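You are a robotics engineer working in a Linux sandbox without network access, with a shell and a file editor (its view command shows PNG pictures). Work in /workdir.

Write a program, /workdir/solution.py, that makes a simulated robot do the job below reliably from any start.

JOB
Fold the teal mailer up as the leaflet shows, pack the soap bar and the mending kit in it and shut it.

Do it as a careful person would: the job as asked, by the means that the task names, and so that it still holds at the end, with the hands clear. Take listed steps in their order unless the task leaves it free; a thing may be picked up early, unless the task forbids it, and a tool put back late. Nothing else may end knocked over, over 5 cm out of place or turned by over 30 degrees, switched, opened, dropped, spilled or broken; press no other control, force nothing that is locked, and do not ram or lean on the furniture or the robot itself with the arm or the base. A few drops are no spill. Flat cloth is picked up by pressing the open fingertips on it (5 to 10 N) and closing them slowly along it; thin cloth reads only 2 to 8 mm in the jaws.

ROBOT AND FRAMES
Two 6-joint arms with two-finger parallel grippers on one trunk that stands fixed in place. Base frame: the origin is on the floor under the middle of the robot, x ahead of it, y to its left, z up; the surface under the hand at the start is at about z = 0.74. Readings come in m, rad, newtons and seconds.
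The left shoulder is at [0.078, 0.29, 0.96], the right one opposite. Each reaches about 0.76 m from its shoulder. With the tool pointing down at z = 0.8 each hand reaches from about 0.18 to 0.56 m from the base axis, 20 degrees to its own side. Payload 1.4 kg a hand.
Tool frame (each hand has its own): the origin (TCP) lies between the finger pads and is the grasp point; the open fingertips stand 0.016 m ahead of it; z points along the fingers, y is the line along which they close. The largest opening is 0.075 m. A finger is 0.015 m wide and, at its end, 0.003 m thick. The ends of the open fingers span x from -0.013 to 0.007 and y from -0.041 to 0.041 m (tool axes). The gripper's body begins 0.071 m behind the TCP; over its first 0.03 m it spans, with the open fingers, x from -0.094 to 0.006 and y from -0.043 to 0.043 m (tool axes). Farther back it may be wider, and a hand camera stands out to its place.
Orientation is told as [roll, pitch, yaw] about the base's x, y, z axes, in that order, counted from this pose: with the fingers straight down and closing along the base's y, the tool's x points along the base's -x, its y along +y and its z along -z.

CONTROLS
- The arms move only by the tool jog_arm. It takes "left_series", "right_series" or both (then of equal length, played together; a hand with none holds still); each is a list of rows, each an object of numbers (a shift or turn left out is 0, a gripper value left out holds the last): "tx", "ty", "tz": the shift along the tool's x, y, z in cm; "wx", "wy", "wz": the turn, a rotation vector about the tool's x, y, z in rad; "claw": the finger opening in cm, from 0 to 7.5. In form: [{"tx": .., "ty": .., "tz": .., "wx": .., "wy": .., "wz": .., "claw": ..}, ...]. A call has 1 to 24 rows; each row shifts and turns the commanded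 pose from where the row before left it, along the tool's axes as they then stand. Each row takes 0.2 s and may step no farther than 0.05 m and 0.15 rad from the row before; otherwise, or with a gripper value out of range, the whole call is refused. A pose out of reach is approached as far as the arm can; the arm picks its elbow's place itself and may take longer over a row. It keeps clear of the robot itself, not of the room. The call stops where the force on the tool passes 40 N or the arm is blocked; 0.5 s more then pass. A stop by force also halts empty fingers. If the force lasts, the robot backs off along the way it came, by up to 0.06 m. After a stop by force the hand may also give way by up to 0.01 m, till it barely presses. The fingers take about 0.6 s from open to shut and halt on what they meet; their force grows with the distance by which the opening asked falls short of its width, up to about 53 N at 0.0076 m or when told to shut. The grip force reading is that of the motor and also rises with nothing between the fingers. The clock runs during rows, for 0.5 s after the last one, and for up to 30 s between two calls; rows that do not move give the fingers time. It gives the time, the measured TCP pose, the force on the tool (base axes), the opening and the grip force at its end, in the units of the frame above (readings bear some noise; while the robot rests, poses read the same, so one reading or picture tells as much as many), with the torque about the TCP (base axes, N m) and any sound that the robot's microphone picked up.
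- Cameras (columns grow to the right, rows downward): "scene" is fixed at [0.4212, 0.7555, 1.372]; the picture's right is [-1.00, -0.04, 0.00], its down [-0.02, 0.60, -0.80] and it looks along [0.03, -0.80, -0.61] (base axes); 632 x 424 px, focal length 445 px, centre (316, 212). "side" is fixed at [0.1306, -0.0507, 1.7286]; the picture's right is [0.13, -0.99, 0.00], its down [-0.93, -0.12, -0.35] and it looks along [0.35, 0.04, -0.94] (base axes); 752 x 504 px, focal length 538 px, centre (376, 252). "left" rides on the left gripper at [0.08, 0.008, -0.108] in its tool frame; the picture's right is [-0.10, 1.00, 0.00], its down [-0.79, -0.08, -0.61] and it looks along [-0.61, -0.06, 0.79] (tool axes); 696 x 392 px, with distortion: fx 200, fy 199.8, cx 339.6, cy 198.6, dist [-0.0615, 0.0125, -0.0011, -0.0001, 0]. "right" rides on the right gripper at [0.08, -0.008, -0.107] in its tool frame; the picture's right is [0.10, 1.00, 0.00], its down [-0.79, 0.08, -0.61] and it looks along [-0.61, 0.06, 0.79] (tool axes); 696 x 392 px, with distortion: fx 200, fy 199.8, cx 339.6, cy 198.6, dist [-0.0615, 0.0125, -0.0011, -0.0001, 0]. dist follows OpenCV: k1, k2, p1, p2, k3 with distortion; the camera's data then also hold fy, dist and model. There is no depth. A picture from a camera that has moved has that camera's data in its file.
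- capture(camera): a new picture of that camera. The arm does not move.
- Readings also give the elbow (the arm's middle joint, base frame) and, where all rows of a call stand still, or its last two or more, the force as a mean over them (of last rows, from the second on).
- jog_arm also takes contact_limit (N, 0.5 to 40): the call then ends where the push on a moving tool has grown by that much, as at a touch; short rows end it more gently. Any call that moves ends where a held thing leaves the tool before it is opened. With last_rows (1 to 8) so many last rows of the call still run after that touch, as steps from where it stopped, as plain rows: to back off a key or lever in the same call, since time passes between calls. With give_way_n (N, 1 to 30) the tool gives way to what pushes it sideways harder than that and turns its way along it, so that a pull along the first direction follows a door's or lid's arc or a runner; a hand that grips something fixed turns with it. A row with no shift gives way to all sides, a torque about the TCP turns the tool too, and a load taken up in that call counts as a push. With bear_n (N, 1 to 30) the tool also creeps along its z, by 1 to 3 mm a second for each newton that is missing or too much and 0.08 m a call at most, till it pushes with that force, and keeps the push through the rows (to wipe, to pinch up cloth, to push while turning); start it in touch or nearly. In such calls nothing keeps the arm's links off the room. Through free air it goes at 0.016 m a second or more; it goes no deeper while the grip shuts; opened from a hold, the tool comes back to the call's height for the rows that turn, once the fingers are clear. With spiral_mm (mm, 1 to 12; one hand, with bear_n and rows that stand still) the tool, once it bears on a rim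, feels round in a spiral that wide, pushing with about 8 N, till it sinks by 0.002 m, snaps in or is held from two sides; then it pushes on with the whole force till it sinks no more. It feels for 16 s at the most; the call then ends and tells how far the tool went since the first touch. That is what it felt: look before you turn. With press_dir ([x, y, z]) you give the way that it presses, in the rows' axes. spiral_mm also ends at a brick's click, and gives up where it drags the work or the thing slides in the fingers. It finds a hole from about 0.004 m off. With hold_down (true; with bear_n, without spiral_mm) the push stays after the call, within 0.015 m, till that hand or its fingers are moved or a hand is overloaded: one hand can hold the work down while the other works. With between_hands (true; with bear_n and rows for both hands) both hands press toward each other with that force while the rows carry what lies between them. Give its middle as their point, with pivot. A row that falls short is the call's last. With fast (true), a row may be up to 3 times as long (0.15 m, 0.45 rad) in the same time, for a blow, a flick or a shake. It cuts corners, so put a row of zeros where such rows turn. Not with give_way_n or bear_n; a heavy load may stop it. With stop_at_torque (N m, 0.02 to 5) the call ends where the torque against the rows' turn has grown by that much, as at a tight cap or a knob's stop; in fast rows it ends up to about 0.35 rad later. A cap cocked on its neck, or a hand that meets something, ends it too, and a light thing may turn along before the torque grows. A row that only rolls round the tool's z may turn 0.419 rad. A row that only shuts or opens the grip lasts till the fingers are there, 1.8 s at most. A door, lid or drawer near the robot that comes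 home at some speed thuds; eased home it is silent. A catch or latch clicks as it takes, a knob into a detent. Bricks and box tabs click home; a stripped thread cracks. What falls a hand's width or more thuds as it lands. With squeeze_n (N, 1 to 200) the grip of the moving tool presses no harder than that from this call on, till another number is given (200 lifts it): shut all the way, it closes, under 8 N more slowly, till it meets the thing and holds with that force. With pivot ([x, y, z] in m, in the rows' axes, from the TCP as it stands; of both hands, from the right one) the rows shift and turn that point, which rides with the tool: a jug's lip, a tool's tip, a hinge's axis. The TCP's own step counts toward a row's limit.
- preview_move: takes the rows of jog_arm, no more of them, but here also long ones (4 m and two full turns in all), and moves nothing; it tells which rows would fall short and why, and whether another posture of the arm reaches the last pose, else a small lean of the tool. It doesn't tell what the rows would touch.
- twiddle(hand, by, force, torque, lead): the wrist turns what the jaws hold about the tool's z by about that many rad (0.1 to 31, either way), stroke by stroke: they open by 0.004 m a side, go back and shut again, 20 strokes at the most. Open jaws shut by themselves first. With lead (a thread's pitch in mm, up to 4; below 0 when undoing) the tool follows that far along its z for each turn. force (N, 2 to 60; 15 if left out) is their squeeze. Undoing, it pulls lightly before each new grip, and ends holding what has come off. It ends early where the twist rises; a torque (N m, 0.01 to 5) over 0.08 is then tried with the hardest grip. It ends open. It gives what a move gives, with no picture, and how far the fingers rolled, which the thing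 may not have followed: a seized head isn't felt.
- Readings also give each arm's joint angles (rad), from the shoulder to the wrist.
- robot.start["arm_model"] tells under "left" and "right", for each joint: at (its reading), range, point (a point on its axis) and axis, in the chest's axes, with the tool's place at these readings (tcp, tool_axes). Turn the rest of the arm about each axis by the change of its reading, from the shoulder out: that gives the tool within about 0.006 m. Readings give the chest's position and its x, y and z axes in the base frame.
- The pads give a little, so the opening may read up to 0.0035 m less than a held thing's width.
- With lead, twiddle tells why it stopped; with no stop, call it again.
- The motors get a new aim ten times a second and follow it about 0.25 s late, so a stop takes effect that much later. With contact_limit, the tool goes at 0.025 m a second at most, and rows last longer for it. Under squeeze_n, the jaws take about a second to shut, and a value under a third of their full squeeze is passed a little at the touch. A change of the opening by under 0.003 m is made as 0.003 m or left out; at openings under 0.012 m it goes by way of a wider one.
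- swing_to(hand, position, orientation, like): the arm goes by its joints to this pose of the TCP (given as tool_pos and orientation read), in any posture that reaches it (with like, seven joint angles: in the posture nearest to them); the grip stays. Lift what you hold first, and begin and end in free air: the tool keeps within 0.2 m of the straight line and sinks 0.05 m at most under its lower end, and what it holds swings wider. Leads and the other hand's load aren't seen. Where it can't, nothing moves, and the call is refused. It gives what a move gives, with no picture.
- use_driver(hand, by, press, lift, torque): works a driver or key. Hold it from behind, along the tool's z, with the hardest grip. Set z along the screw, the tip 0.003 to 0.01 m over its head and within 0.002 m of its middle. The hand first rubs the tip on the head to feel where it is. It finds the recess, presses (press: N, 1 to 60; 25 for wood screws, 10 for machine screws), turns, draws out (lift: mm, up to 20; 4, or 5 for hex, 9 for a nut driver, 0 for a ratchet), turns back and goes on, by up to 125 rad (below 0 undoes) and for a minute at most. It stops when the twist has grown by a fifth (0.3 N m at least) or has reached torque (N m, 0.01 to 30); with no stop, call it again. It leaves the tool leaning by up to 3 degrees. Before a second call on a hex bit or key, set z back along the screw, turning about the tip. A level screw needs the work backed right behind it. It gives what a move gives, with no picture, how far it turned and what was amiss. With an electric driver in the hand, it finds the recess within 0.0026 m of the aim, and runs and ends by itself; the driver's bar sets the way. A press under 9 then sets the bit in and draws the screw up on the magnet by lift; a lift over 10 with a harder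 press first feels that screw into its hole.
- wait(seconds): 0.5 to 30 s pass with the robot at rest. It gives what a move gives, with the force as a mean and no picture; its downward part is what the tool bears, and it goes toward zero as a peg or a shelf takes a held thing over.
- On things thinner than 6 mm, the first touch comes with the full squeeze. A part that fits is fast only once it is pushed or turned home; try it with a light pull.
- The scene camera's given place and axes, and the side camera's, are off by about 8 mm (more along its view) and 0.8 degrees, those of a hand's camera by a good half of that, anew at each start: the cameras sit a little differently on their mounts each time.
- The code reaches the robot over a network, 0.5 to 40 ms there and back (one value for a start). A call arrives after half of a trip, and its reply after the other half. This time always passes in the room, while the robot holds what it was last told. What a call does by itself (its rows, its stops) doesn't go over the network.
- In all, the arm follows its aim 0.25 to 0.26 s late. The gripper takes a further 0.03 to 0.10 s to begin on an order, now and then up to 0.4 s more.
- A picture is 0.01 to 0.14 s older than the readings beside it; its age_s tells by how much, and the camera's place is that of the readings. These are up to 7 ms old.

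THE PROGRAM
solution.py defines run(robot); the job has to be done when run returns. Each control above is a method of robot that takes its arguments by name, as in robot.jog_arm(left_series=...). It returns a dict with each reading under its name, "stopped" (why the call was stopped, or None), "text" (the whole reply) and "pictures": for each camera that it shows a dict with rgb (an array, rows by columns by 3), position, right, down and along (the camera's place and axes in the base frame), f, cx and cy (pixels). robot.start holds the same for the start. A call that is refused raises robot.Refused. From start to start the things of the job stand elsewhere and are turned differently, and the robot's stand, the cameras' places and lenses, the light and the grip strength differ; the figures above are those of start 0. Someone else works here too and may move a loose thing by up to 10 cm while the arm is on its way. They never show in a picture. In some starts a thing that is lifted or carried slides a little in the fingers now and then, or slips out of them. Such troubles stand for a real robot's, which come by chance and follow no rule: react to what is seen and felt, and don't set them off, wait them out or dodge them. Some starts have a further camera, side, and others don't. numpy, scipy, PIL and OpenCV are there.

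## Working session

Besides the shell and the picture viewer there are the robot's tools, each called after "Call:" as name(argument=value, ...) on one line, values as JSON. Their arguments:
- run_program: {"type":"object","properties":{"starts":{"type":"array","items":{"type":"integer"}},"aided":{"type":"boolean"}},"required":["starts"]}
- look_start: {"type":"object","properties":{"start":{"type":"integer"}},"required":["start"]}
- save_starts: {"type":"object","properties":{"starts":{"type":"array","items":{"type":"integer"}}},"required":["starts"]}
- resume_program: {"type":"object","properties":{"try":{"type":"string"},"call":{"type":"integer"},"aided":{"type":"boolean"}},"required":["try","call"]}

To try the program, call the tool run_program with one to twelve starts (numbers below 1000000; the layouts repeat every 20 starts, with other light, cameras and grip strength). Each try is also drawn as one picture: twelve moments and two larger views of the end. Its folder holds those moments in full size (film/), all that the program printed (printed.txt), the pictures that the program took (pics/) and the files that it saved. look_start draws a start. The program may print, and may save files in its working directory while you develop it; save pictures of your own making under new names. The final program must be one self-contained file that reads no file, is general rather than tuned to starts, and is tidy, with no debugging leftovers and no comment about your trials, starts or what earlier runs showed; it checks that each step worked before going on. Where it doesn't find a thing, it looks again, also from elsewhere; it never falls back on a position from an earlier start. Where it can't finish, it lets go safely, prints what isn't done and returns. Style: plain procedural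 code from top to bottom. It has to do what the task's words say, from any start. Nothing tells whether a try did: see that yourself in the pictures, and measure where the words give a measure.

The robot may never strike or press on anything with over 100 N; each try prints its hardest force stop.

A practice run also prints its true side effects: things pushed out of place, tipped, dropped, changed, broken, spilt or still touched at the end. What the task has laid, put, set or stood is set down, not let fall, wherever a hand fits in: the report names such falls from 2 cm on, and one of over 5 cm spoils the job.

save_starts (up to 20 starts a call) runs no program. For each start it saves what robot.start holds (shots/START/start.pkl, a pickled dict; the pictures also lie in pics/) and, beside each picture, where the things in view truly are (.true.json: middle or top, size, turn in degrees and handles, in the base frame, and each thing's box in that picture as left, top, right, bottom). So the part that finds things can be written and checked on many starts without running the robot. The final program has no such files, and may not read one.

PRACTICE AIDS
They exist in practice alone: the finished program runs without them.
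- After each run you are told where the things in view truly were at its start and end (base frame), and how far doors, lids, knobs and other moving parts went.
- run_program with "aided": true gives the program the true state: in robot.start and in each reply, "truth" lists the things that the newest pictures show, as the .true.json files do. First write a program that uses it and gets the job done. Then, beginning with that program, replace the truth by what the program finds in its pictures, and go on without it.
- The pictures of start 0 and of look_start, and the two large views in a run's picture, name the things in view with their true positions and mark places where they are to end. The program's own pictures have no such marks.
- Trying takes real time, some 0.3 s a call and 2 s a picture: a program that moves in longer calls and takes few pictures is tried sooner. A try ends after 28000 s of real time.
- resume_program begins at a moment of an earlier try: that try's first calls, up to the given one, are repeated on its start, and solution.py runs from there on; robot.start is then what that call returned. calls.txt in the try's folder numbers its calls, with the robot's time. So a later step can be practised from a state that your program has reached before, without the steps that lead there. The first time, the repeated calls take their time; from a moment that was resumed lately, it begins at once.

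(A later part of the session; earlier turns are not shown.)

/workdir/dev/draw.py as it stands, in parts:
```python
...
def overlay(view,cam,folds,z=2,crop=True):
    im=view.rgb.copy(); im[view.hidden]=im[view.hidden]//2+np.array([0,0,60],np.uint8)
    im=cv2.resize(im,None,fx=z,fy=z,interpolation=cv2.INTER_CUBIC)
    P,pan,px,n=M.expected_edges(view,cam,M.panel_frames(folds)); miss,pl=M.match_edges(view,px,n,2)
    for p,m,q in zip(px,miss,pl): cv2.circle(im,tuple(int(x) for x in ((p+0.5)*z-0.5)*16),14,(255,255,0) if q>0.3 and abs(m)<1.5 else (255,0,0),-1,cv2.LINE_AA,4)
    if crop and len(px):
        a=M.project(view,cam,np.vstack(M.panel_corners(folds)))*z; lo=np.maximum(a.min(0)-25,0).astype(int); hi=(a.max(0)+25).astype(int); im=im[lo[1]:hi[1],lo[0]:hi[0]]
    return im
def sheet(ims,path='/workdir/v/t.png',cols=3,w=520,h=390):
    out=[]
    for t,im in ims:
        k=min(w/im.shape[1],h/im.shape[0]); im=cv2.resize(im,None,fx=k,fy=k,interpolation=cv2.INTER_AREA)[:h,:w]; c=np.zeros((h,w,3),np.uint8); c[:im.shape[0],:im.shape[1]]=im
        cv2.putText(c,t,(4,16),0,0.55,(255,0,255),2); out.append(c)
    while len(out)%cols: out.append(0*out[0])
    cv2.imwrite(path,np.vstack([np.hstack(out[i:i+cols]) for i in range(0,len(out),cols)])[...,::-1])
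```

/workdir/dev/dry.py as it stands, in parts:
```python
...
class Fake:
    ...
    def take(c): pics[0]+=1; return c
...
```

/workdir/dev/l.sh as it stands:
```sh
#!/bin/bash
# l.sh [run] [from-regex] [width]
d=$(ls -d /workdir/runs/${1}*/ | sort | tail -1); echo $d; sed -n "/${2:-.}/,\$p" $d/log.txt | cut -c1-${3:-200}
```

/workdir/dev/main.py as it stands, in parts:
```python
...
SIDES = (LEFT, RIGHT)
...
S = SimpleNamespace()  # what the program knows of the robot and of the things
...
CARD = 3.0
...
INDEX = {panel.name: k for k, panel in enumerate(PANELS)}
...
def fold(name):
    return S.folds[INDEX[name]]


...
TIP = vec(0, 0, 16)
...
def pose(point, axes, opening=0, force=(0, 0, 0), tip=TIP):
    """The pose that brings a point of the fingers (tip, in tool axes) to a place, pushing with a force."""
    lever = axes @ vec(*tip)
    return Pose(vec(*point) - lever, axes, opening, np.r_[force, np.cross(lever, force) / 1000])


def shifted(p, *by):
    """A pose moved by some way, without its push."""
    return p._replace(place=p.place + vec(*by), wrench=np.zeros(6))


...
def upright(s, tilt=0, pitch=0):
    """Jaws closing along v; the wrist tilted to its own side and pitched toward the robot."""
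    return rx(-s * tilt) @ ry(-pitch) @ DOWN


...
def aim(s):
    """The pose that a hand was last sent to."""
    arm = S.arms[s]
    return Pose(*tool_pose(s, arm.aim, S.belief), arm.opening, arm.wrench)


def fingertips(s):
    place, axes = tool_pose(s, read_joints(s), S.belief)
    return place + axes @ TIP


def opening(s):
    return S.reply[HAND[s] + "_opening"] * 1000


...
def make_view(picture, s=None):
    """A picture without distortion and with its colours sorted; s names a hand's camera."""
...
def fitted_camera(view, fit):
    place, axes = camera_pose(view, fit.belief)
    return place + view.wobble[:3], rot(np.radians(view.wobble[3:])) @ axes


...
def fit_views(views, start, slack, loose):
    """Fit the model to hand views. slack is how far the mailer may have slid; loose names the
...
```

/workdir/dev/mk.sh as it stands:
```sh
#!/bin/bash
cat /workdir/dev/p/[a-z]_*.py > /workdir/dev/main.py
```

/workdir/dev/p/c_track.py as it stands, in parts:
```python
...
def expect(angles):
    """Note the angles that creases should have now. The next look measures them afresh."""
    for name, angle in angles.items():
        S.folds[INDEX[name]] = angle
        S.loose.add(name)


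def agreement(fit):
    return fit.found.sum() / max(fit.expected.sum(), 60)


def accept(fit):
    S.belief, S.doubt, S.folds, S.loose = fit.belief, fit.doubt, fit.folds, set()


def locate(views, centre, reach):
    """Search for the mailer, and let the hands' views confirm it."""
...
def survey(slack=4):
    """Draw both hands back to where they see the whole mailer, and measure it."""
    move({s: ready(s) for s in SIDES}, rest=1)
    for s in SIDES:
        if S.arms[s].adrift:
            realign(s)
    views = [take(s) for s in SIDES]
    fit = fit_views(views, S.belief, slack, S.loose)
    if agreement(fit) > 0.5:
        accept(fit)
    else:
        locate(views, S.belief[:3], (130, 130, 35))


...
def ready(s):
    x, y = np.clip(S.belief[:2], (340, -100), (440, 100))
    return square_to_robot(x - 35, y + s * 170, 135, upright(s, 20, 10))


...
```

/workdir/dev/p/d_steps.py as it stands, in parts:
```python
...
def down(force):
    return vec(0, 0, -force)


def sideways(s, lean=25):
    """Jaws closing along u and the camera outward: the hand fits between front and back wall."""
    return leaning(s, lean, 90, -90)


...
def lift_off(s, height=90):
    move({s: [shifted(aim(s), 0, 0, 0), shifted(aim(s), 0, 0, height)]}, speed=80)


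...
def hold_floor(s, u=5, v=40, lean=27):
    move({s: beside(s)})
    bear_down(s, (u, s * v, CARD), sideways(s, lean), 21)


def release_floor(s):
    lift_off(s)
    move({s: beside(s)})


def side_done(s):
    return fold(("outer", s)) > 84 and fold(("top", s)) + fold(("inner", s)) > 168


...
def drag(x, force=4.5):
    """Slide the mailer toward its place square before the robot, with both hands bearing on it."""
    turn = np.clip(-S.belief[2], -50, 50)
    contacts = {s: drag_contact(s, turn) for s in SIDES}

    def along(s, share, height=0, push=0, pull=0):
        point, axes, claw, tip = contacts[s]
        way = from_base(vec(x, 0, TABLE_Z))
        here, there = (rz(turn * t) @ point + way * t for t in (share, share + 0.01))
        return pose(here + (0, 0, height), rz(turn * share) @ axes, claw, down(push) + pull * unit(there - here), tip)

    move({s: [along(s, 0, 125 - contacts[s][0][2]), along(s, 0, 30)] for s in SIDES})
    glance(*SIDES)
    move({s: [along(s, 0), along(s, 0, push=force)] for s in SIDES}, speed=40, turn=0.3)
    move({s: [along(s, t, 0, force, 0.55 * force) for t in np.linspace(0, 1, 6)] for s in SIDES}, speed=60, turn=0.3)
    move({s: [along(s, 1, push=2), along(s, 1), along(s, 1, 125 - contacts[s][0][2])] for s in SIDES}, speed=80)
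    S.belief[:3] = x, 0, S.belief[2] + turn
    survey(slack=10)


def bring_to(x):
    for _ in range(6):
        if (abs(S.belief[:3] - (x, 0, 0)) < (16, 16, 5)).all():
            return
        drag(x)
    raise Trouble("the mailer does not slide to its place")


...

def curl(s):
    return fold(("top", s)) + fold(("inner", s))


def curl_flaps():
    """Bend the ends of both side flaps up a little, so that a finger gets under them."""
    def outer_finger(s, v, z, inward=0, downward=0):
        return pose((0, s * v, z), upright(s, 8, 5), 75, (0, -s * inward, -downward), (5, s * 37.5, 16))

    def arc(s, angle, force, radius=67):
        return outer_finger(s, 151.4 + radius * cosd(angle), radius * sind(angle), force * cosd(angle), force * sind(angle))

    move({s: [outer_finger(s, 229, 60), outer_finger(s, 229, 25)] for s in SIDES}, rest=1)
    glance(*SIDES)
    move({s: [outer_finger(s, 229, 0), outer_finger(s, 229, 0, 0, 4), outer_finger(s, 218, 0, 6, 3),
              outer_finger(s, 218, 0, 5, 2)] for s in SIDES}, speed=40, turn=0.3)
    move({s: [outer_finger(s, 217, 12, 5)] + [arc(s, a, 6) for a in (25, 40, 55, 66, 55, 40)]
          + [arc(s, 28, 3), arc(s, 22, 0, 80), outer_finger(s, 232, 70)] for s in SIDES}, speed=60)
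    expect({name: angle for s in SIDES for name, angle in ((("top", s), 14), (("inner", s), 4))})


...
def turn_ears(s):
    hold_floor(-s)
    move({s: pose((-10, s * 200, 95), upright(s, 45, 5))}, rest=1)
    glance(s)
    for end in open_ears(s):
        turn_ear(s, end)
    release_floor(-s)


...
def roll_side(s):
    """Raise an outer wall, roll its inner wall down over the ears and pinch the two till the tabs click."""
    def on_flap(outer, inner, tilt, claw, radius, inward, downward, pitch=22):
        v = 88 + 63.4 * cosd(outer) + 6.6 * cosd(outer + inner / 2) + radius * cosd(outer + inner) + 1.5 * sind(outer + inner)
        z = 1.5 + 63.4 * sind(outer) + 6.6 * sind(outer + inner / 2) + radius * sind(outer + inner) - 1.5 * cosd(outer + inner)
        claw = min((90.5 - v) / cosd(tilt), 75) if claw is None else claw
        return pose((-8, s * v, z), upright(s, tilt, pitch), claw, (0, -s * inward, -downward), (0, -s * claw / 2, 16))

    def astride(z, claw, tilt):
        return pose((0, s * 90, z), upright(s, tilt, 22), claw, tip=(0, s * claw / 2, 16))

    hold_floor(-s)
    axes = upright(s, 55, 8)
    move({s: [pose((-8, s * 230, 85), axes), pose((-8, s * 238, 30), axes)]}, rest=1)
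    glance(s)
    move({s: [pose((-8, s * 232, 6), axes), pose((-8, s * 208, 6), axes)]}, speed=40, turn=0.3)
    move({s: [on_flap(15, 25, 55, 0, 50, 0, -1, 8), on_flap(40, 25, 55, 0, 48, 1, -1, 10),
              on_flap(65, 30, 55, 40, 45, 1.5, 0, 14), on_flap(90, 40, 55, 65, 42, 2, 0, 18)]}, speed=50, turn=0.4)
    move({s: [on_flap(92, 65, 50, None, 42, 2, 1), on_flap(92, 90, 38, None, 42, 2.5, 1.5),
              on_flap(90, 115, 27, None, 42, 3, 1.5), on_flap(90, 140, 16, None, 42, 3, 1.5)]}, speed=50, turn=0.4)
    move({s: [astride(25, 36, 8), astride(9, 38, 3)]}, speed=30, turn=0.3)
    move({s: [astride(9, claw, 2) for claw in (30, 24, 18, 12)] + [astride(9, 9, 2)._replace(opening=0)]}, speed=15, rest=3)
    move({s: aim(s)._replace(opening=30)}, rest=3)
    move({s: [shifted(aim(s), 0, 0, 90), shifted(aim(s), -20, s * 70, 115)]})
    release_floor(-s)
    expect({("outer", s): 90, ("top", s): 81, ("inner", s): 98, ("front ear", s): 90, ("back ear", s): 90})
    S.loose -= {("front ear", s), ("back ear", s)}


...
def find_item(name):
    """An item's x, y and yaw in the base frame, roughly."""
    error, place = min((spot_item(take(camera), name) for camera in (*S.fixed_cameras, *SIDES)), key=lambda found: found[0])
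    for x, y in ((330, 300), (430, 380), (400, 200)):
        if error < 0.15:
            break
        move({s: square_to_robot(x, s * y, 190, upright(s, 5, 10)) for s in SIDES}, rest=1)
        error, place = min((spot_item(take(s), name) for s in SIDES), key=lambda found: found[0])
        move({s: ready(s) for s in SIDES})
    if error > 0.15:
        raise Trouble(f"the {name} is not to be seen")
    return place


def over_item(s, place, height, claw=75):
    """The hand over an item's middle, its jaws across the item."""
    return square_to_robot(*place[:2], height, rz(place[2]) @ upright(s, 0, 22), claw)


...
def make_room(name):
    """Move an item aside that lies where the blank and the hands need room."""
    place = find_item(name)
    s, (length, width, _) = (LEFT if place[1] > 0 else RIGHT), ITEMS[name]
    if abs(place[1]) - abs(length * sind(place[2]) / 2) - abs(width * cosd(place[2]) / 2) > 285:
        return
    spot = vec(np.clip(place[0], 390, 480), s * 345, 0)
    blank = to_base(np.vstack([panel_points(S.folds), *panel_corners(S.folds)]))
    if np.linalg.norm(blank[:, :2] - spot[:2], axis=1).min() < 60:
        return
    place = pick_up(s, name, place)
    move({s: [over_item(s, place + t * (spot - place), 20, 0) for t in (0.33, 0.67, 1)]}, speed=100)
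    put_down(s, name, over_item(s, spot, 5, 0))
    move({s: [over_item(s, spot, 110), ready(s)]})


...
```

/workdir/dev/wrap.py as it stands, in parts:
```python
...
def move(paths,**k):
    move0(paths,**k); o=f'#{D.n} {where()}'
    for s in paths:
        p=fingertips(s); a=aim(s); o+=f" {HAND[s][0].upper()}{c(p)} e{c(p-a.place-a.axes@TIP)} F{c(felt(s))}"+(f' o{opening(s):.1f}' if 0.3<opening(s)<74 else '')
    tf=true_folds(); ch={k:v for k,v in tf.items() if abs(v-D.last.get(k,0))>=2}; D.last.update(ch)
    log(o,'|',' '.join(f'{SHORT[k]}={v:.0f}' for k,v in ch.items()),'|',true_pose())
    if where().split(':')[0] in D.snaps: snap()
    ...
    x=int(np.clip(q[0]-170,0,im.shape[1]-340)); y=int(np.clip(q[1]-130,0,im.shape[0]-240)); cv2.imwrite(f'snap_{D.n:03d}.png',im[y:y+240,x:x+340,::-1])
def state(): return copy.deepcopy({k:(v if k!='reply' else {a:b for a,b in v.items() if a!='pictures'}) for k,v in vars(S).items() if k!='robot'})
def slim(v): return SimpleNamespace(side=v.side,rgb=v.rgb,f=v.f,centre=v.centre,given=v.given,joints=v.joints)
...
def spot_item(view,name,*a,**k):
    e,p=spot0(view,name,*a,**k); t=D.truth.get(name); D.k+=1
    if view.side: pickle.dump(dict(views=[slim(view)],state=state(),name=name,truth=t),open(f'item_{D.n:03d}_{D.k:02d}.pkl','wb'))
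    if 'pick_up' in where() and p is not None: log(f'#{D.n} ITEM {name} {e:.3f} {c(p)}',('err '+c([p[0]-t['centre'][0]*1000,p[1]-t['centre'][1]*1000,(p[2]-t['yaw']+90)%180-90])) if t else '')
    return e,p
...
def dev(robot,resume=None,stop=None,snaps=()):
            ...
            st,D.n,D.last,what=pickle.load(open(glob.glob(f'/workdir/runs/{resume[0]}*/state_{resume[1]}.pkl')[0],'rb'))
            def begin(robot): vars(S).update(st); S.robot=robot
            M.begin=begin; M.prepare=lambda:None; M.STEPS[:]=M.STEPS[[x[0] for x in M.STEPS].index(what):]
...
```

Call:
resume_program(try="runs/080_start0", call=88, aided=true)

```text
start 0: the program crashed; ended at 119 s after 0 calls; force stops 0; side effects: none; picture: runs/081_start0/film.png
truly, at the start (base frame, m): teal mailer middle [0.369, -0.019, 0.741], turned -100.0 degrees; soap bar middle [0.449, 0.33, 0.749], turned 41.0 degrees; teal mailer inside top [0.373, -0.02, 0.743], turned -100.0 degrees; mending kit middle [0.491, -0.334, 0.749], turned -180.0 degrees; teal mailer right outer wall middle [0.347, -0.137, 0.741], turned to -0.0 degrees (shut 90.0, open 0.0); teal mailer right front ear middle [0.266, -0.111, 0.741], turned to -0.0 degrees (shut 90.0, open 0.0); teal mailer right wall top middle [0.341, -0.171, 0.741], turned to 0.0 degrees (shut 90.0, open 0.0); teal mailer right inner wall middle [0.335, -0.205, 0.741], turned to 0.0 degrees (shut 90.0, open 0.0); teal mailer left front ear middle [0.306, 0.103, 0.741], turned to -0.0 degrees (shut 90.0, open 0.0); teal mailer right back ear middle [0.432, -0.141, 0.741], turned to 0.0 degrees (shut 90.0, open 0.0); teal mailer front wall middle [0.285, -0.004, 0.741], turned to 0.0 degrees (shut 90.0, open 0.0); teal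 mailer left wall top middle [0.397, 0.133, 0.741], turned to 0.0 degrees (shut 90.0, open 0.0); teal mailer left outer wall middle [0.391, 0.099, 0.741], turned to -0.0 degrees (shut 90.0, open 0.0); teal mailer left inner wall middle [0.403, 0.167, 0.741], turned to 0.0 degrees (shut 90.0, open 0.0); teal mailer back wall middle [0.453, -0.035, 0.741], turned to -0.0 degrees (shut 90.0, open 0.0); teal mailer right lid wing middle [0.518, -0.148, 0.741], turned to 0.0 degrees (shut 90.0, open 0.0)
truly, at the end (base frame, m): teal mailer middle [0.362, -0.013, 0.741], turned -98.0 degrees; soap bar middle [0.445, 0.346, 0.749], turned 1.0 degrees; teal mailer inside top [0.366, -0.013, 0.743], turned -98.0 degrees; mending kit middle [0.491, -0.334, 0.749], turned -180.0 degrees; teal mailer right lid wing middle [0.423, -0.123, 0.854], turned to 0.3 degrees (shut 90.0, open 0.0); teal mailer right inner wall middle [0.335, -0.198, 0.753], turned to 3.4 degrees (shut 90.0, open 0.0); teal mailer right wall top middle [0.34, -0.166, 0.742], turned to 15.3 degrees (shut 90.0, open 0.0); teal mailer left inner wall middle [0.389, 0.173, 0.752], turned to 8.1 degrees (shut 90.0, open 0.0); teal mailer right outer wall middle [0.345, -0.132, 0.742], turned to 0.0 degrees (shut 90.0, open 0.0); teal mailer right back ear middle [0.418, -0.125, 0.771], turned to -38.9 degrees (shut 90.0, open 0.0); teal mailer left front ear middle [0.294, 0.107, 0.742], turned to 0.2 degrees (shut 90.0, open 0.0); teal mailer left wall top middle [0.384, 0.14, 0.742], turned to 9.4 degrees (shut 90.0, open 0.0); teal mailer left lid wing middle [0.444, 0.075, 0.856], turned to 18.7 degrees (shut 90.0, open 0.0); teal mailer right front ear middle [0.263, -0.109, 0.743], turned to 1.3 degrees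 (shut 90.0, open 0.0); teal mailer left outer wall middle [0.379, 0.106, 0.742], turned to 0.1 degrees (shut 90.0, open 0.0); teal mailer left back ear middle [0.443, 0.083, 0.771], turned to -27.9 degrees (shut 90.0, open 0.0)
truly, parts that move: teal mailer right outer wall turns from 90 (shut) to 0 (open) degrees: -0 at the start, -0 to 6.4 on the way, 0 at the end; teal mailer right front ear turns from 90 (shut) to 0 (open) degrees: -0 at the start, -0 to 3.7 on the way, 1.3 at the end; teal mailer right wall top turns from 90 (shut) to 0 (open) degrees: 0 at the start, 0 to 31.4 on the way, 15.3 at the end; teal mailer right inner wall turns from 90 (shut) to 0 (open) degrees: 0 at the start, 0 to 12.1 on the way, 3.4 at the end; teal mailer left front ear turns from 90 (shut) to 0 (open) degrees: -0 at the start, -0 to 0.2 on the way, 0.2 at the end; teal mailer right back ear turns from 90 (shut) to 0 (open) degrees: 0 at the start, -76.8 to 0.3 on the way, -38.9 at the end; teal mailer front wall turns from 90 (shut) to 0 (open) degrees: 0 at the start, 0 to 6.7 on the way, 1.3 at the end; teal mailer left wall top turns from 90 (shut) to 0 (open) degrees: 0 at the start, 0 to 9.6 on the way, 9.4 at the end
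Traceback (most recent call last):
  File "solution.py", line 3, in run
    def run(robot): dev(robot,resume=('080',88),stop='packing the soap')
                    ~~~^^^^^^^^^^^^^^^^^^^^^^^^^^^^^^^^^^^^^^^^^^^^^^^^^
  File "/workdir/dev/wrap.py", line 75, in dev
    M.begin=begin; M.prepare=lambda:None; M.STEPS[:]=M.STEPS[[x[0] for x in M.STEPS].index(what):]
                                                             ~~~~~~~~~~~~~~~~~~~~~~~~~~~~~^^^^^^
ValueError: 'starting the front' is not in list
```

```bash
/workdir/dev/l.sh | grep -v "lift_off\|release_floor\|hold_floor\|survey:[0-9]* L"
```

```text
/workdir/runs/081_start0/
Traceback (most recent call last):
  File "/workdir/dev/wrap.py", line 75, in dev
    M.begin=begin; M.prepare=lambda:None; M.STEPS[:]=M.STEPS[[x[0] for x in M.STEPS].index(what):]
                                                             ~~~~~~~~~~~~~~~~~~~~~~~~~~~~~^^^^^^
ValueError: 'starting the front' is not in list
```

```bash
cd /workdir; sed -i 's/\[x\[0\] for x in M.STEPS\].index(what)/[what in x[0] for x in M.STEPS].index(True)/' dev/wrap.py
```

```text
(no output)
```

Call:
resume_program(try="runs/080_start0", call=88, aided=true)

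```text
start 0: the program ran to its end; ended at 515 s after 172 calls; force stops 0; side effects: none; picture: runs/082_start0/film.png
truly, at the start (base frame, m): teal mailer middle [0.369, -0.019, 0.741], turned -100.0 degrees; soap bar middle [0.449, 0.33, 0.749], turned 41.0 degrees; teal mailer inside top [0.373, -0.02, 0.743], turned -100.0 degrees; mending kit middle [0.491, -0.334, 0.749], turned -180.0 degrees; teal mailer right outer wall middle [0.347, -0.137, 0.741], turned to -0.0 degrees (shut 90.0, open 0.0); teal mailer right front ear middle [0.266, -0.111, 0.741], turned to -0.0 degrees (shut 90.0, open 0.0); teal mailer right wall top middle [0.341, -0.171, 0.741], turned to 0.0 degrees (shut 90.0, open 0.0); teal mailer right inner wall middle [0.335, -0.205, 0.741], turned to 0.0 degrees (shut 90.0, open 0.0); teal mailer left front ear middle [0.306, 0.103, 0.741], turned to -0.0 degrees (shut 90.0, open 0.0); teal mailer right back ear middle [0.432, -0.141, 0.741], turned to 0.0 degrees (shut 90.0, open 0.0); teal mailer front wall middle [0.285, -0.004, 0.741], turned to 0.0 degrees (shut 90.0, open 0.0); teal mailer left wall top middle [0.397, 0.133, 0.741], turned to 0.0 degrees (shut 90.0, open 0.0); teal mailer left outer wall middle [0.391, 0.099, 0.741], turned to -0.0 degrees (shut 90.0, open 0.0); teal mailer left inner wall middle [0.403, 0.167, 0.741], turned to 0.0 degrees (shut 90.0, open 0.0); teal mailer back wall middle [0.453, -0.035, 0.741], turned to -0.0 degrees (shut 90.0, open 0.0); teal mailer right lid wing middle [0.518, -0.148, 0.741], turned to 0.0 degrees (shut 90.0, open 0.0)
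truly, at the end (base frame, m): teal mailer middle [0.428, 0.003, 0.741], turned -93.0 degrees; soap bar middle [0.445, 0.346, 0.749], turned 1.0 degrees; teal mailer inside top [0.432, 0.003, 0.743], turned -93.0 degrees; mending kit middle [0.491, -0.334, 0.749], turned -180.0 degrees; teal mailer right wall top middle [0.423, -0.082, 0.805], turned to 83.9 degrees (shut 90.0, open 0.0); teal mailer right lid wing middle [0.498, -0.1, 0.853], turned to 0.6 degrees (shut 90.0, open 0.0); teal mailer left lid wing middle [0.501, 0.099, 0.856], turned to 18.3 degrees (shut 90.0, open 0.0); teal mailer left inner wall middle [0.437, 0.191, 0.752], turned to 7.9 degrees (shut 90.0, open 0.0); teal mailer left front ear middle [0.401, 0.091, 0.772], turned to 87.3 degrees (shut 90.0, open 0.0); teal mailer right outer wall middle [0.423, -0.085, 0.773], turned to 89.6 degrees (shut 90.0, open 0.0); teal mailer right front ear middle [0.392, -0.08, 0.772], turned to 89.5 degrees (shut 90.0, open 0.0); teal mailer right inner wall middle [0.424, -0.078, 0.774], turned to 95.5 degrees (shut 90.0, open 0.0); teal mailer left wall top middle [0.435, 0.158, 0.742], turned to 9.1 degrees (shut 90.0, open 0.0); teal mailer right back ear middle [0.454, -0.083, 0.772], turned to 89.5 degrees (shut 90.0, open 0.0); teal mailer left outer wall middle [0.434, 0.123, 0.742], turned to 0.1 degrees (shut 90.0, open 0.0); teal mailer left back ear middle [0.463, 0.086, 0.772], turned to 90.7 degrees (shut 90.0, open 0.0)
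truly, parts that move: teal mailer right outer wall turns from 90 (shut) to 0 (open) degrees: -0 at the start, -0 to 90.4 on the way, 89.6 at the end; teal mailer right front ear turns from 90 (shut) to 0 (open) degrees: -0 at the start, -78.6 to 163.9 on the way, 89.5 at the end; teal mailer right wall top turns from 90 (shut) to 0 (open) degrees: 0 at the start, 0 to 94.6 on the way, 83.9 at the end; teal mailer right inner wall turns from 90 (shut) to 0 (open) degrees: 0 at the start, 0 to 101.3 on the way, 95.5 at the end; teal mailer left front ear turns from 90 (shut) to 0 (open) degrees: -0 at the start, -78.6 to 167.9 on the way, 87.3 at the end; teal mailer right back ear turns from 90 (shut) to 0 (open) degrees: 0 at the start, -38.9 to 160.1 on the way, 89.5 at the end; teal mailer front wall turns from 90 (shut) to 0 (open) degrees: 0 at the start, 0 to 161.6 on the way, 88.3 at the end; teal mailer left wall top turns from 90 (shut) to 0 (open) degrees: 0 at the start, 0 to 9.4 on the way, 9.1 at the end
Stopped: rolling the right side did not succeed. Not done: rolling the right side, rolling the left side, packing the soap bar, packing the mending kit, folding the left wing, folding the right wing, folding the tuck flap, shutting the lid.
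```

```bash
/workdir/dev/l.sh | grep -v "lift_off\|release_floor\|hold_floor\|survey:[0-9]* L"
```

```text
/workdir/runs/082_start0/
== starting the front wall call 88 t=118 real=0 clicks=0
#89 drag:852 L-2,118,32 e-2,0,-1 F0,0,0 R-2,-121,31 e-2,-3,-2 F0,0,-1 |  | -4,4,1,1
#91 LOOK glance:744<drag:853 250/262 at 365,-18,-9 d0,0,0 err -4,4,1,1 | Lt=14(9) 
#92 drag:854 L-2,119,5 e-2,1,2 F0,-1,-6 R-3,-122,4 e-3,-3,1 F0,1,-6 |  | -4,4,1,1
#93 drag:855 L48,147,6 e-1,2,3 F3,0,-6 R69,-95,5 e-16,-7,2 F4,3,-9 | Rt=14 | 45,27,1,5
#94 drag:856 L49,145,124 e1,0,-1 F0,0,0 R83,-87,126 e-1,1,1 F0,0,-1 |  | 47,27,2,5
#97 LOOK survey:735<drag:858 587/617 at 420,-2,-5 d-15,-2,-4 err -5,4,2,1 | B=81 Lt=14(9) Li=4(8) 
#98 start_front_wall:960 L-70,110,98 e0,0,-2 F0,0,1 |  | -5,4,2,1
#99 bear_down:802 L-79,37,12 e-1,2,-2 F-1,0,2 | B=82 | -5,4,2,1
#100 bear_down:803 L-82,39,2 e-4,4,-1 F1,0,-17 |  | -5,4,2,1
#101 pinch_flap:902 R-3,-230,34 e-3,0,-2 F0,0,0 o25.8 |  | -5,4,2,1
#102 LOOK glance:744<pinch_flap:903 217/233 at 420,-3,-5 d0,0,0 err -4,4,2,1 | Lt=14(9) 
#103 pinch_flap:904 R-1,-194,29 e-1,2,2 F0,0,-1 o2.1 | Rt=24 Ri=11 | -4,4,1,1
#105 tip_blank:911 R-49,-194,59 e-7,2,0 F2,2,-2 o2.1 | F=52 Lo=3 Ri=9 | -25,4,44,1 t52
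#106 tip_blank:911 R-18,-193,47 e-4,3,2 F1,1,-1 o2.1 | F=21 | -7,4,21,1 t21
#108 tip_blank:911 R-3,-194,31 e-2,2,3 F0,0,-1 o2.1 |  | -3,2,3,1 t1
#109 release_flap:915 R-2,-195,30 e-1,1,1 F1,1,-1 o30.1 | Rt=17 Ri=4 | -3,3,1,1
#110 release_flap:916 R-11,-241,96 e-1,-1,1 F0,1,-1 o30.1 | Lo=1 | -3,3,1,1
#111 start_front_wall:968 L-70,118,109 e0,-2,-1 F0,0,0 |  | -3,3,1,1
#114 LOOK survey:735<attempt:1320 505/557 at 421,-4,-5 d1,-1,0 err -4,4,1,1 | F=20 Lt=14(9) 
== raising the front wall call 114 t=174 real=100 clicks=0
#115 drag:852 L-1,118,30 e-1,0,-3 F0,0,1 R-3,-120,32 e-3,-2,-1 F0,0,-1 |  | -4,4,1,1
#117 LOOK glance:744<drag:853 279/299 at 420,-4,-5 d-1,-1,0 err -4,5,1,1 | Lt=14(9) 
#118 drag:854 L-1,119,6 e-1,1,3 F0,0,-6 R-3,-119,4 e-3,-1,1 F0,0,-5 |  | -4,5,1,1
#119 drag:855 L5,126,6 e1,3,3 F2,1,-6 R16,-117,5 e-9,-4,2 F4,2,-7 |  | 5,9,1,3
#120 drag:856 L5,124,124 e1,1,-1 F0,0,0 R24,-112,125 e-1,0,0 F0,0,-1 |  | 5,9,2,3
#123 LOOK survey:735<drag:858 498/563 at 430,-2,-3 d-5,-2,-3 err -4,6,2,1 | Lt=14(9) Li=4(8) 
#125 bear_down:802 R15,-48,13 e-1,0,-1 F0,-1,2 |  | -4,6,2,1
#126 bear_down:803 R9,-54,-1 e-7,-6,-4 F0,0,-19 |  | -4,6,1,1
#127 raise_front_wall:979 L-139,32,32 e-1,2,-3 F-1,0,1 |  | -4,6,1,1
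#128 LOOK glance:744<raise_front_wall:980 82/84 at 429,-1,-3 d-1,0,0 err -3,5,1,1 |  
#129 raise_front_wall:981 L-107,37,7 e-2,2,-4 F0,0,0 |  | -3,5,1,1
#130 raise_front_wall:982 L-14,44,12 e-10,-4,-4 F7,0,-23 | F=162 Lfe=-79 Rfe=-79 | -3,5,1,0
#132 raise_front_wall:985 L-84,36,42 e0,1,-2 F-2,1,2 | F=87 Lfe=-39 Rfe=-39 | -3,5,1,0
#133 raise_front_wall:986 L-80,151,117 e0,1,-3 F-1,0,3 |  | -3,5,1,0
#138 LOOK survey:735<attempt:1320 630/671 at 430,-1,-3 d1,0,0 err -4,5,1,0 | F=86 Lt=14(9) Lfe=-39(-39) Rfe=-39(-39) 
== turning the left ears in call 138 t=229 real=205 clicks=0
#140 bear_down:802 R2,-41,14 e-3,-1,0 F0,0,0 |  | -4,5,1,0
#141 bear_down:803 R-3,-45,-1 e-8,-5,-4 F0,0,-19 |  | -4,5,1,0
#142 turn_ears:1026 L-10,201,94 e0,1,-1 F0,0,0 |  | -4,5,1,0
#143 LOOK glance:744<turn_ears:1027 274/297 at 430,-1,-3 d0,0,0 err -4,5,1,0 | Lt=14(9) Li=4(8) 
#144 turn_ear:1012 L112,119,11 e0,1,-2 F0,0,0 |  | -4,5,1,0
#145 turn_ear:1014 L48,51,20 e9,3,3 F4,-1,-1 | Lbe=172 | -4,5,1,0
#146 turn_ear:1015 L28,112,18 e2,0,-2 F0,0,0 | Lbe=91 | -3,5,1,0
#147 turn_ear:1016 L32,162,72 e1,1,-2 F0,0,0 |  | -3,5,1,0
#148 turn_ear:1012 L-114,119,17 e-2,1,-2 F-1,0,0 |  | -3,5,1,0
#149 turn_ear:1014 L-43,55,18 e-12,-3,-4 F-1,0,0 | F=80 Lfe=168 | -3,5,1,0
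#150 turn_ear:1015 L-29,110,18 e-1,0,-4 F1,0,1 | Lfe=87 | -3,5,1,0
#151 turn_ear:1016 L-32,159,73 e1,0,-4 F0,0,1 |  | -3,5,1,0
#156 LOOK survey:735<attempt:1320 597/639 at 430,-2,-4 d0,-1,-1 err -3,6,1,1 | F=80 B=80 Lt=14(9) Lfe=88(87) Lbe=92(91) 
== turning the right ears in call 156 t=273 real=302 clicks=0
#158 bear_down:802 L4,40,12 e-1,0,-2 F0,0,1 |  | -3,6,1,1
#159 bear_down:803 L1,44,2 e-4,4,-1 F0,0,-21 |  | -3,6,1,1
#160 turn_ears:1026 R-12,-202,94 e-2,-2,-1 F0,1,0 |  | -3,6,1,1
#161 LOOK glance:744<turn_ears:1027 208/245 at 430,-3,-4 d0,-1,0 err -4,7,1,1 | Lt=14(9) 
#162 turn_ear:1012 R112,-118,14 e0,0,1 F0,0,0 |  | -4,7,1,1
#163 turn_ear:1014 R58,-52,29 e19,-4,12 F2,1,-1 | B=50 Rbe=160 | -4,7,1,1
#164 turn_ear:1015 R26,-112,21 e0,0,1 F0,0,0 | B=62 Rbe=83 | -4,7,1,1
#165 turn_ear:1016 R30,-162,74 e-1,0,1 F1,1,-1 |  | -4,7,1,1
#166 turn_ear:1012 R-117,-118,18 e-5,0,-1 F-1,-1,0 |  | -4,7,1,1
#167 turn_ear:1014 R-47,-56,22 e-14,2,-2 F-1,0,0 | F=71 Rfe=164 | -4,7,1,1
#168 turn_ear:1015 R-33,-111,24 e-3,-1,-1 F0,0,0 | Rfe=85 | -4,7,1,1
#169 turn_ear:1016 R-35,-160,80 e0,-1,1 F0,1,-1 |  | -4,7,1,1
#174 LOOK survey:735<attempt:1320 558/613 at 430,0,-3 d0,2,0 err -3,4,1,0 | F=71 B=63 Lt=14(9) Rfe=84(85) Rbe=83(83) 2.6s
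== straightening the walls call 174 t=318 real=400 clicks=0
#176 bear_down:802 L4,41,12 e-1,1,-2 F0,0,1 |  | -3,4,1,0
#177 bear_down:803 L1,45,1 e-4,5,-2 F0,0,-21 |  | -3,4,1,0
#178 straighten_walls:1055 R-12,-201,95 e-1,-1,0 F0,0,0 |  | -3,4,1,0
#179 LOOK glance:744<straighten_walls:1056 191/207 at 430,-1,-3 d1,-1,0 err -4,5,1,0 | Lt=14(9) 
#180 right_walls:1046 R86,-64,27 e-4,-2,-3 F0,1,0 |  | -4,5,1,1
#181 right_walls:1047 R60,-62,30 e2,0,0 F-4,0,-1 | B=92 lid=-25 | -4,5,1,0
#182 right_walls:1048 R89,-62,31 e-1,0,1 F0,0,0 | B=86 lid=-20 | -4,5,1,0
#183 right_walls:1049 R78,-171,69 e-2,-1,-1 F0,0,0 |  | -4,5,1,0
#184 right_walls:1046 R-93,-65,38 e-3,-3,-2 F1,2,-2 |  | -4,5,1,0
#185 right_walls:1047 R-57,-61,43 e1,1,3 F4,2,-3 | F=92 | -4,5,1,0
#186 right_walls:1048 R-93,-64,40 e-3,-2,0 F1,1,-2 | F=88 | -4,5,1,0
#187 right_walls:1049 R-80,-169,82 e0,1,2 F1,1,-2 |  | -4,5,1,0
#192 LOOK survey:735<attempt:1320 622/691 at 430,-1,-4 d0,0,0 err -4,5,1,1 | F=87 B=87 Lt=14(9) 
== rolling the right side call 192 t=357 real=476 clicks=0
#194 bear_down:802 L4,40,12 e-1,0,-2 F0,0,1 |  | -4,5,1,1
#195 bear_down:803 L0,43,2 e-5,3,-1 F0,0,-20 |  | -4,5,1,1
#196 roll_side:1074 R-10,-239,29 e-2,-1,-1 F0,0,0 |  | -4,5,1,1
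#197 LOOK glance:744<roll_side:1075 213/253 at 431,-2,-4 d0,0,0 err -4,5,1,1 | Lt=14(9) 
#198 roll_side:1076 R-11,-208,5 e-3,0,-1 F-1,0,0 |  | -4,5,1,1
#199 roll_side:1077 R-12,-73,83 e-4,5,5 F0,1,-1 o64.9 | B=84 Ro=90 Rt=29 Ri=10 Rfe=90 Rbe=90 | -4,5,1,1
#200 roll_side:1079 R-9,-70,36 e-1,3,6 F1,3,-4 o38.4 | Rt=93 Ri=38 | -4,5,1,1
#201 roll_side:1081 R1,-70,16 e2,1,6 F0,0,-2 o38.0 | Ri=55 | -4,5,1,1
#202 roll_side:1082 R3,-85,14 e3,0,5 F0,0,-2 o8.7 | Rt=79 Ri=101 | -4,5,1,1
#203 roll_side:1083 R-1,-87,11 e-1,-2,2 F0,0,-1 o29.9 |  | -4,5,1,1
#204 roll_side:1084 R-22,-157,124 e-2,-1,0 F0,0,0 o29.9 |  | -4,5,1,1
#209 LOOK survey:735<attempt:1320 547/620 at 431,-1,-3 d0,0,0 err -4,5,1,0 | Lt=14(9) Ro=90(90) Rt=60(79) Ri=100(100) 2.3s
#211 bear_down:802 L4,41,12 e-1,1,-2 F0,0,0 |  | -4,5,1,0
#212 bear_down:803 L1,44,1 e-4,4,-2 F0,0,-21 |  | -4,5,1,0
#213 roll_side:1074 R-8,-239,30 e0,-1,0 F0,0,0 |  | -4,5,1,0
#214 LOOK glance:744<roll_side:1075 187/230 at 431,-2,-3 d0,0,0 err -4,5,1,0 | Lt=14(9) 
#215 roll_side:1076 R-11,-209,4 e-3,-1,-2 F0,0,0 |  | -4,5,1,0
#216 roll_side:1077 R-14,-75,80 e-6,4,2 F0,0,-1 o65.1 |  | -4,5,1,0
#217 ! roll_side:1079 heard: click, click
#217 roll_side:1079 R-14,-70,29 e-6,2,-2 F0,2,0 o38.0 | B=88 Rt=81 Ri=98 | -4,5,1,0
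#218 roll_side:1081 R-2,-71,10 e-1,0,0 F0,0,0 o38.0 |  | -4,5,1,0
#219 roll_side:1082 R-4,-86,8 e-4,0,-1 F0,0,0 o8.5 |  | -4,5,1,0
#220 roll_side:1083 R-3,-87,7 e-3,-1,-2 F0,0,1 o29.7 |  | -4,5,1,0
#221 roll_side:1084 R-23,-156,124 e-3,0,0 F0,0,0 o29.7 |  | -4,5,1,0
#226 LOOK survey:735<attempt:1320 544/612 at 430,-1,-3 d0,0,0 err -4,5,1,0 | Lt=14(9) Ro=90(90) Rt=60(82) Ri=104(98) 
#228 bear_down:802 L4,40,12 e-1,0,-2 F0,0,0 |  | -4,5,1,0
#229 bear_down:803 L0,44,2 e-5,4,-1 F0,0,-20 |  | -4,5,1,0
#230 roll_side:1074 R-8,-238,29 e0,0,-1 F0,0,1 |  | -4,5,1,0
#231 LOOK glance:744<roll_side:1075 180/229 at 431,-2,-3 d0,0,0 err -4,6,1,0 | Lt=14(9) Ri=104(98) 
#232 roll_side:1076 R-12,-209,5 e-4,-1,-1 F0,0,0 |  | -4,6,1,0
#233 roll_side:1077 R-14,-73,79 e-6,5,1 F0,-1,0 o64.6 |  | -4,6,1,0
#234 roll_side:1079 R-15,-70,30 e-7,2,-1 F0,2,0 o38.4 |  | -4,6,1,0
#235 roll_side:1081 R-3,-71,11 e-2,0,1 F0,0,0 o38.4 |  | -4,6,1,0
#236 roll_side:1082 R-4,-86,7 e-4,0,-2 F0,0,1 o8.7 |  | -4,6,1,0
#237 roll_side:1083 R-4,-87,8 e-4,-1,-1 F0,0,1 o29.7 |  | -4,6,1,0
#238 roll_side:1084 R-23,-156,124 e-3,0,0 F0,0,1 o29.7 |  | -4,6,1,0
#243 LOOK survey:735<attempt:1320 547/613 at 431,-2,-3 d0,0,0 err -4,5,1,0 | Lt=14(9) Ro=90(90) Rt=60(83) Ri=99(96) 2.0s
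#245 bear_down:802 L3,41,11 e-2,1,-3 F0,0,1 |  | -4,5,1,0
#246 bear_down:803 L0,44,2 e-5,4,-1 F0,0,-21 |  | -4,5,1,0
#247 roll_side:1074 R-9,-239,29 e-1,-1,-1 F0,0,0 |  | -4,5,1,0
#248 LOOK glance:744<roll_side:1075 185/231 at 431,-2,-4 d0,0,0 err -4,6,1,1 | Lt=14(9) 
#249 roll_side:1076 R-12,-208,5 e-4,0,-1 F0,0,0 |  | -4,6,1,1
#250 roll_side:1077 R-14,-75,80 e-6,4,3 F0,0,0 o65.3 |  | -3,6,1,1
#251 roll_side:1079 R-16,-70,28 e-8,2,-2 F0,2,0 o38.0 | Rt=83 Ri=96 | -3,6,1,1
#252 roll_side:1081 R-3,-71,11 e-2,0,1 F0,0,0 o38.0 |  | -3,5,1,1
#253 roll_side:1082 R-4,-86,8 e-4,0,-1 F0,0,0 o8.7 |  | -3,5,1,1
#254 roll_side:1083 R-5,-87,8 e-5,-1,-1 F0,0,1 o29.7 |  | -3,5,1,1
#255 roll_side:1084 R-23,-156,124 e-3,0,0 F0,0,0 o29.7 |  | -3,5,1,1
#260 LOOK survey:735<attempt:1320 540/609 at 431,-2,-3 d0,0,0 err -3,5,1,0 | Lt=14(9) Ro=90(90) Rt=60(84) Ri=101(96) 
PRINT Stopped: rolling the right side did not succeed. Not done: rolling the right side, rolling the left side, packing the soap bar, packing the mending kit, folding the left wing, folding the right 
== end call 260 t=514 real=803 clicks=2
```

```bash
cd /workdir/dev; cat > lk.py <<'E'
"""reload saved looks"""
import sys, glob, pickle, numpy as np, cv2, main as M, draw
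from main import *
np.set_printoptions(suppress=True,precision=1,linewidth=220)
def remake(v):
    S.reply=S.reply
    rj=M.read_joints; M.read_joints=lambda s:v.joints
    w=make_view(dict(rgb=v.rgb,f=v.f,cx=v.centre[0],cy=v.centre[1],position=v.given[0]/1000,right=v.given[1][:,0],down=v.given[1][:,1],along=v.given[1][:,2]),v.side)
    M.read_joints=rj; return w
def load(run,n,kind='look'):
    f=sorted(glob.glob(f'/workdir/runs/{run}*/{kind}_{n:03d}_*.pkl'))[0] if isinstance(n,int) else n
    d=pickle.load(open(f,'rb')); vars(S).update(d['state']); d['views']=[remake(v) for v in d['views']]; return d
def true_folds(d):
    f=d['folds'].copy()
    for k,v in d['tf'].items(): f[INDEX[k]]=v
    return f
if __name__=='__main__':
    ims=[]
    for a in sys.argv[2:]:
        d=load(sys.argv[1],int(a.rstrip('t'))); f=fit_views(d['views'],d['start'],d['slack'],d['loose'])
        for v in d['views']: ims.append((a,draw.overlay(v,fitted_camera(v,f),true_folds(d) if a.endswith('t') else f.folds,z=3)))
    draw.sheet(ims,cols=2,w=760,h=480)
E
python lk.py 082 209t 209
```

```text
(no output)
```

View /workdir/v/t.png

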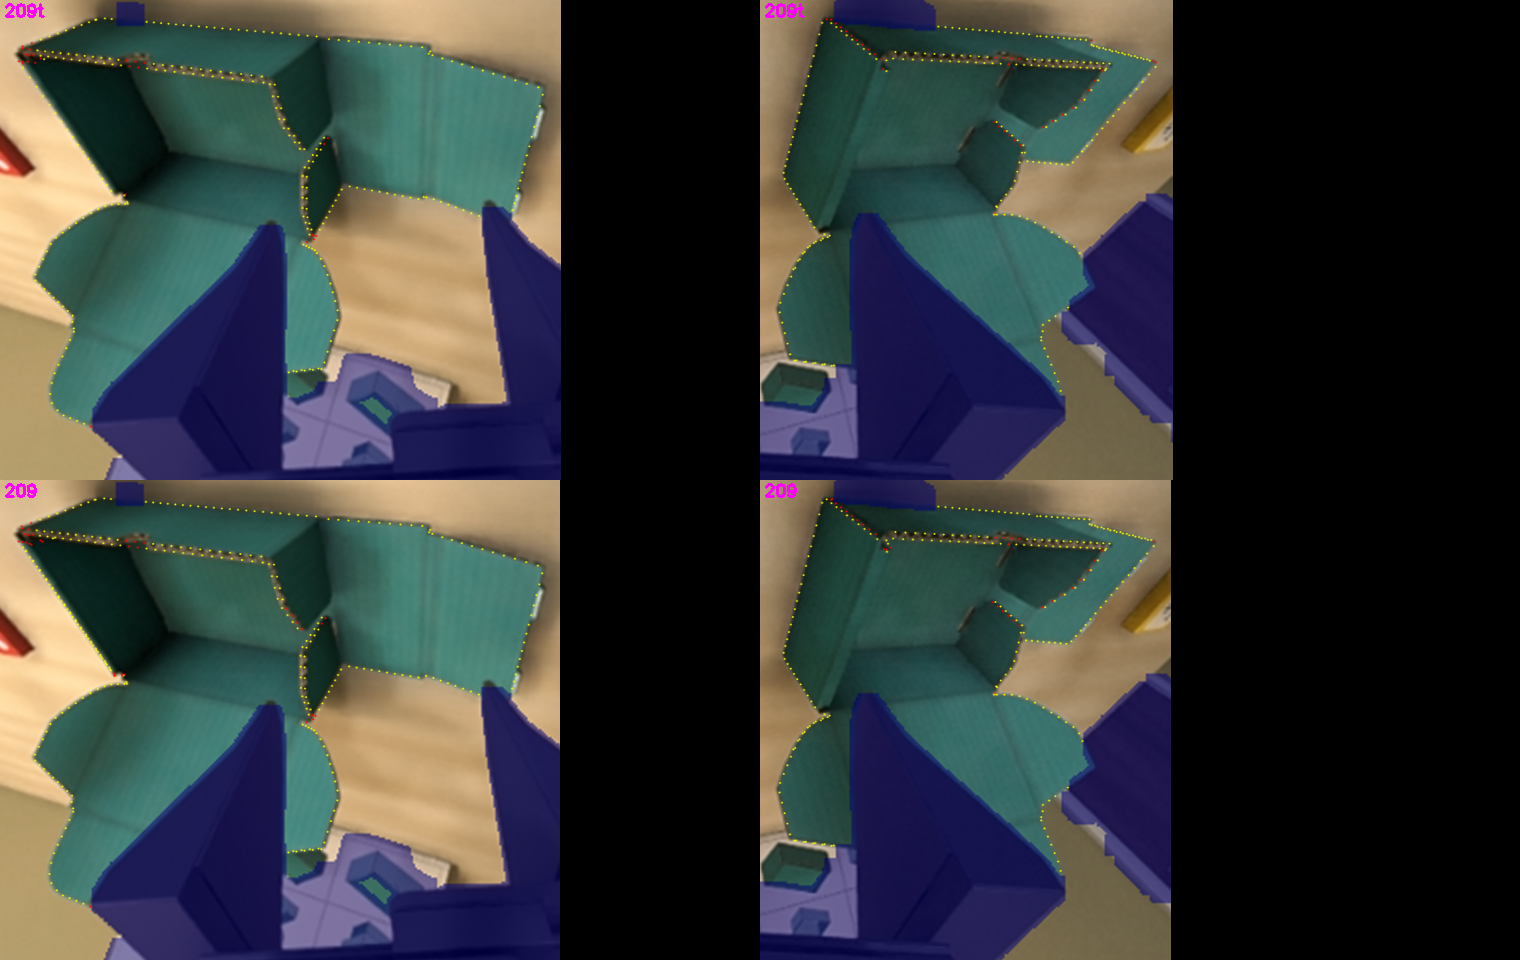

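```bash
cd /workdir/dev; python - <<'E'
s=open('p/d_steps.py').read()
s=s.replace('''def side_done(s):
    return fold(("outer", s)) > 84 and fold(("top", s)) + fold(("inner", s)) > 168
''','''def curl(s):
    return fold(("top", s)) + fold(("inner", s))


def side_done(s):
    """An outer wall stays upright only while its inner wall is locked."""
    return fold(("outer", s)) > 84 and curl(s) > 140
''')
s=s.replace('''def curl(s):
    return fold(("top", s)) + fold(("inner", s))


def curl_flaps''','def curl_flaps')
s=s.replace('''    move({s: [along(s, 1, push=2), along(s, 1)''','''    ends = {s: along(s, 1, 0, force, 0.55 * force) for s in SIDES}
    behind = {s: (ends[s].place + ends[s].axes @ TIP - fingertips(s)) * (1, 1, 0) for s in SIDES}
    move({s: ends[s]._replace(place=ends[s].place + np.clip(behind[s], -15, 15)) for s in SIDES}, speed=40)
    move({s: [along(s, 1, push=2), along(s, 1)''')
s=s.replace('''    for _ in range(6):
        if (abs(S.belief[:3] - (x, 0, 0)) < (16, 16, 5)).all():
            return
        drag(x)
''','''    for leeway in (22, 14, 14, 18, 18, 22, 26):
        if (abs(S.belief[:3] - (x, 0, 0)) < (leeway, leeway, leeway / 3)).all():
            return
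        drag(x)
''')
s=s.replace('''    hold_floor(-s)
    axes = upright(s, 55, 8)
''','''    hold_floor(-s)
    axes, clicks = upright(s, 55, 8), S.clicks
''')
s=s.replace('''    move({s: aim(s)._replace(opening=30)}, rest=3)
    move({s: [shifted(aim(s), 0, 0, 90), shifted(aim(s), -20, s * 70, 115)]})
    release_floor(-s)
    expect({("outer", s): 90, ("top", s): 81, ("inner", s): 98, ("front ear", s): 90, ("back ear", s): 90})
    S.loose -= {("front ear", s), ("back ear", s)}
''','''    layers = round(opening(s) / CARD)
    move({s: aim(s)._replace(opening=30)}, rest=3)
    move({s: shifted(aim(s), 0, 0, 90)})
    if layers == 3 and S.clicks < clicks + 2:
        top = pose((0, s * 84, 67), sideways(s, 25), 50, tip=(-3, 0, 16))
        move({s: [shifted(top, -10, s * 25, 40), shifted(top, 0, 0, 12)]})
        for force in (5, 10, 16):
            if S.clicks < clicks + 2:
                move({s: [top, top._replace(wrench=np.r_[down(force), 0, 0, 0])]}, speed=40, rest=1)
        lift_off(s, 35)
    move({s: pose((-25, s * 160, 125), aim(s).axes, 50)})
    release_floor(-s)
    S.folds[[INDEX["front ear", s], INDEX["back ear", s]]] = 90
    expect({("outer", s): 90, ("top", s): 81, ("inner", s): 98})
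''')
s=s.replace('''    error, place = min((spot_item(take(camera), name) for camera in (*S.fixed_cameras, *SIDES)), key=lambda found: found[0])
    for x, y in''','''    def best(views, *others):
        return min([spot_item(view, name) for view in views] + list(others), key=lambda found: found[0])

    error, place = best(S.views)
    if error > 0.07:
        error, place = best([take(camera) for camera in S.fixed_cameras], (error, place))
    for x, y in''')
s=s.replace("error, place = min((spot_item(take(s), name) for s in SIDES), key=lambda found: found[0])","error, place = best([take(s) for s in SIDES])")
s=s.replace('''    move({s: [over_item(s, spot, 110), ready(s)]})
''','''    move({s: over_item(s, spot, 110)})
    survey()
''')
open('p/d_steps.py','w').write(s)
s=open('p/c_track.py').read()
s=s.replace('''    S.belief, S.doubt, S.folds, S.loose = fit.belief, fit.doubt, fit.folds, set()
''','''    S.belief, S.doubt, S.folds, S.loose = fit.belief, fit.doubt, fit.folds, set()
    for s in filter(side_done, SIDES):  # teal on teal: the pictures tell little of a locked inner wall
        S.folds[[INDEX["top", s], INDEX["inner", s]]] = 81, 98
''')
s=s.replace('''    views = [take(s) for s in SIDES]
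    fit = fit_views(views, S.belief, slack, S.loose)
    if agreement(fit) > 0.5:
        accept(fit)
    else:
        locate(views, S.belief[:3], (130, 130, 35))''','''    S.views = [take(s) for s in SIDES]
    fit = fit_views(S.views, S.belief, slack, S.loose)
    if agreement(fit) > 0.5:
        accept(fit)
    else:
        locate(S.views, S.belief[:3], (130, 130, 35))''')
open('p/c_track.py','w').write(s)
s=open('wrap.py').read()
s=s.replace("if k!='robot'})","if k not in('robot','views')})")
s=s.replace("def begin(robot): vars(S).update(st); S.robot=robot","def begin(robot): vars(S).update(st); S.robot=robot; S.views=[]")
open('wrap.py','w').write(s)
E
./mk.sh; python dry.py 0f | grep -v "cam/body"; cat > ../solution.py <<'E'
import sys; sys.path.insert(0,'/workdir/dev')
from wrap import dev
def run(robot): dev(robot)
E
```

```text
start 0 [369. -19. -10.]
   put soap bar [449. 345.   0.]
curling the side flaps 53s 26 calls 22 pics True
raising the back wall 104s 45 calls 25 pics True
starting the front wall 156s 65 calls 32 pics True
   raise_front_wall:988  apart (16, 'g1/body')
   raise_front_wall:991  apart (14, 'g1/body')
raising the front wall 193s 77 calls 35 pics True
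turning the left ears in 233s 92 calls 38 pics True
turning the right ears in 274s 107 calls 41 pics True
straightening the walls 309s 122 calls 44 pics True
   roll_side:1087  apart (26, 'g-1/body')
   roll_side:1088  apart (27, 'g-1/body')
rolling the right side 345s 137 calls 47 pics True
   roll_side:1087  apart (26, 'body/g-1')
   roll_side:1088  apart (27, 'body/g-1')
rolling the left side 380s 152 calls 50 pics True
   drag:865<bring_to:875  apart (27, 'g1/g-1')
   put soap bar [404.  30.   0.]
packing the soap bar 416s 171 calls 59 pics True
   put mending kit [404. -30.   0.]
packing the mending kit 437s 184 calls 64 pics True
   fold_wing:1251  apart (29, 'f-1/body')
folding the left wing 473s 197 calls 67 pics True
   fold_wing:1251  apart (29, 'body/f1')
folding the right wing 508s 210 calls 70 pics True
   fold_tuck:1277  apart (28, 'body/g1')
folding the tuck flap 545s 223 calls 73 pics True
shutting the lid 582s 237 calls 76 pics True
```

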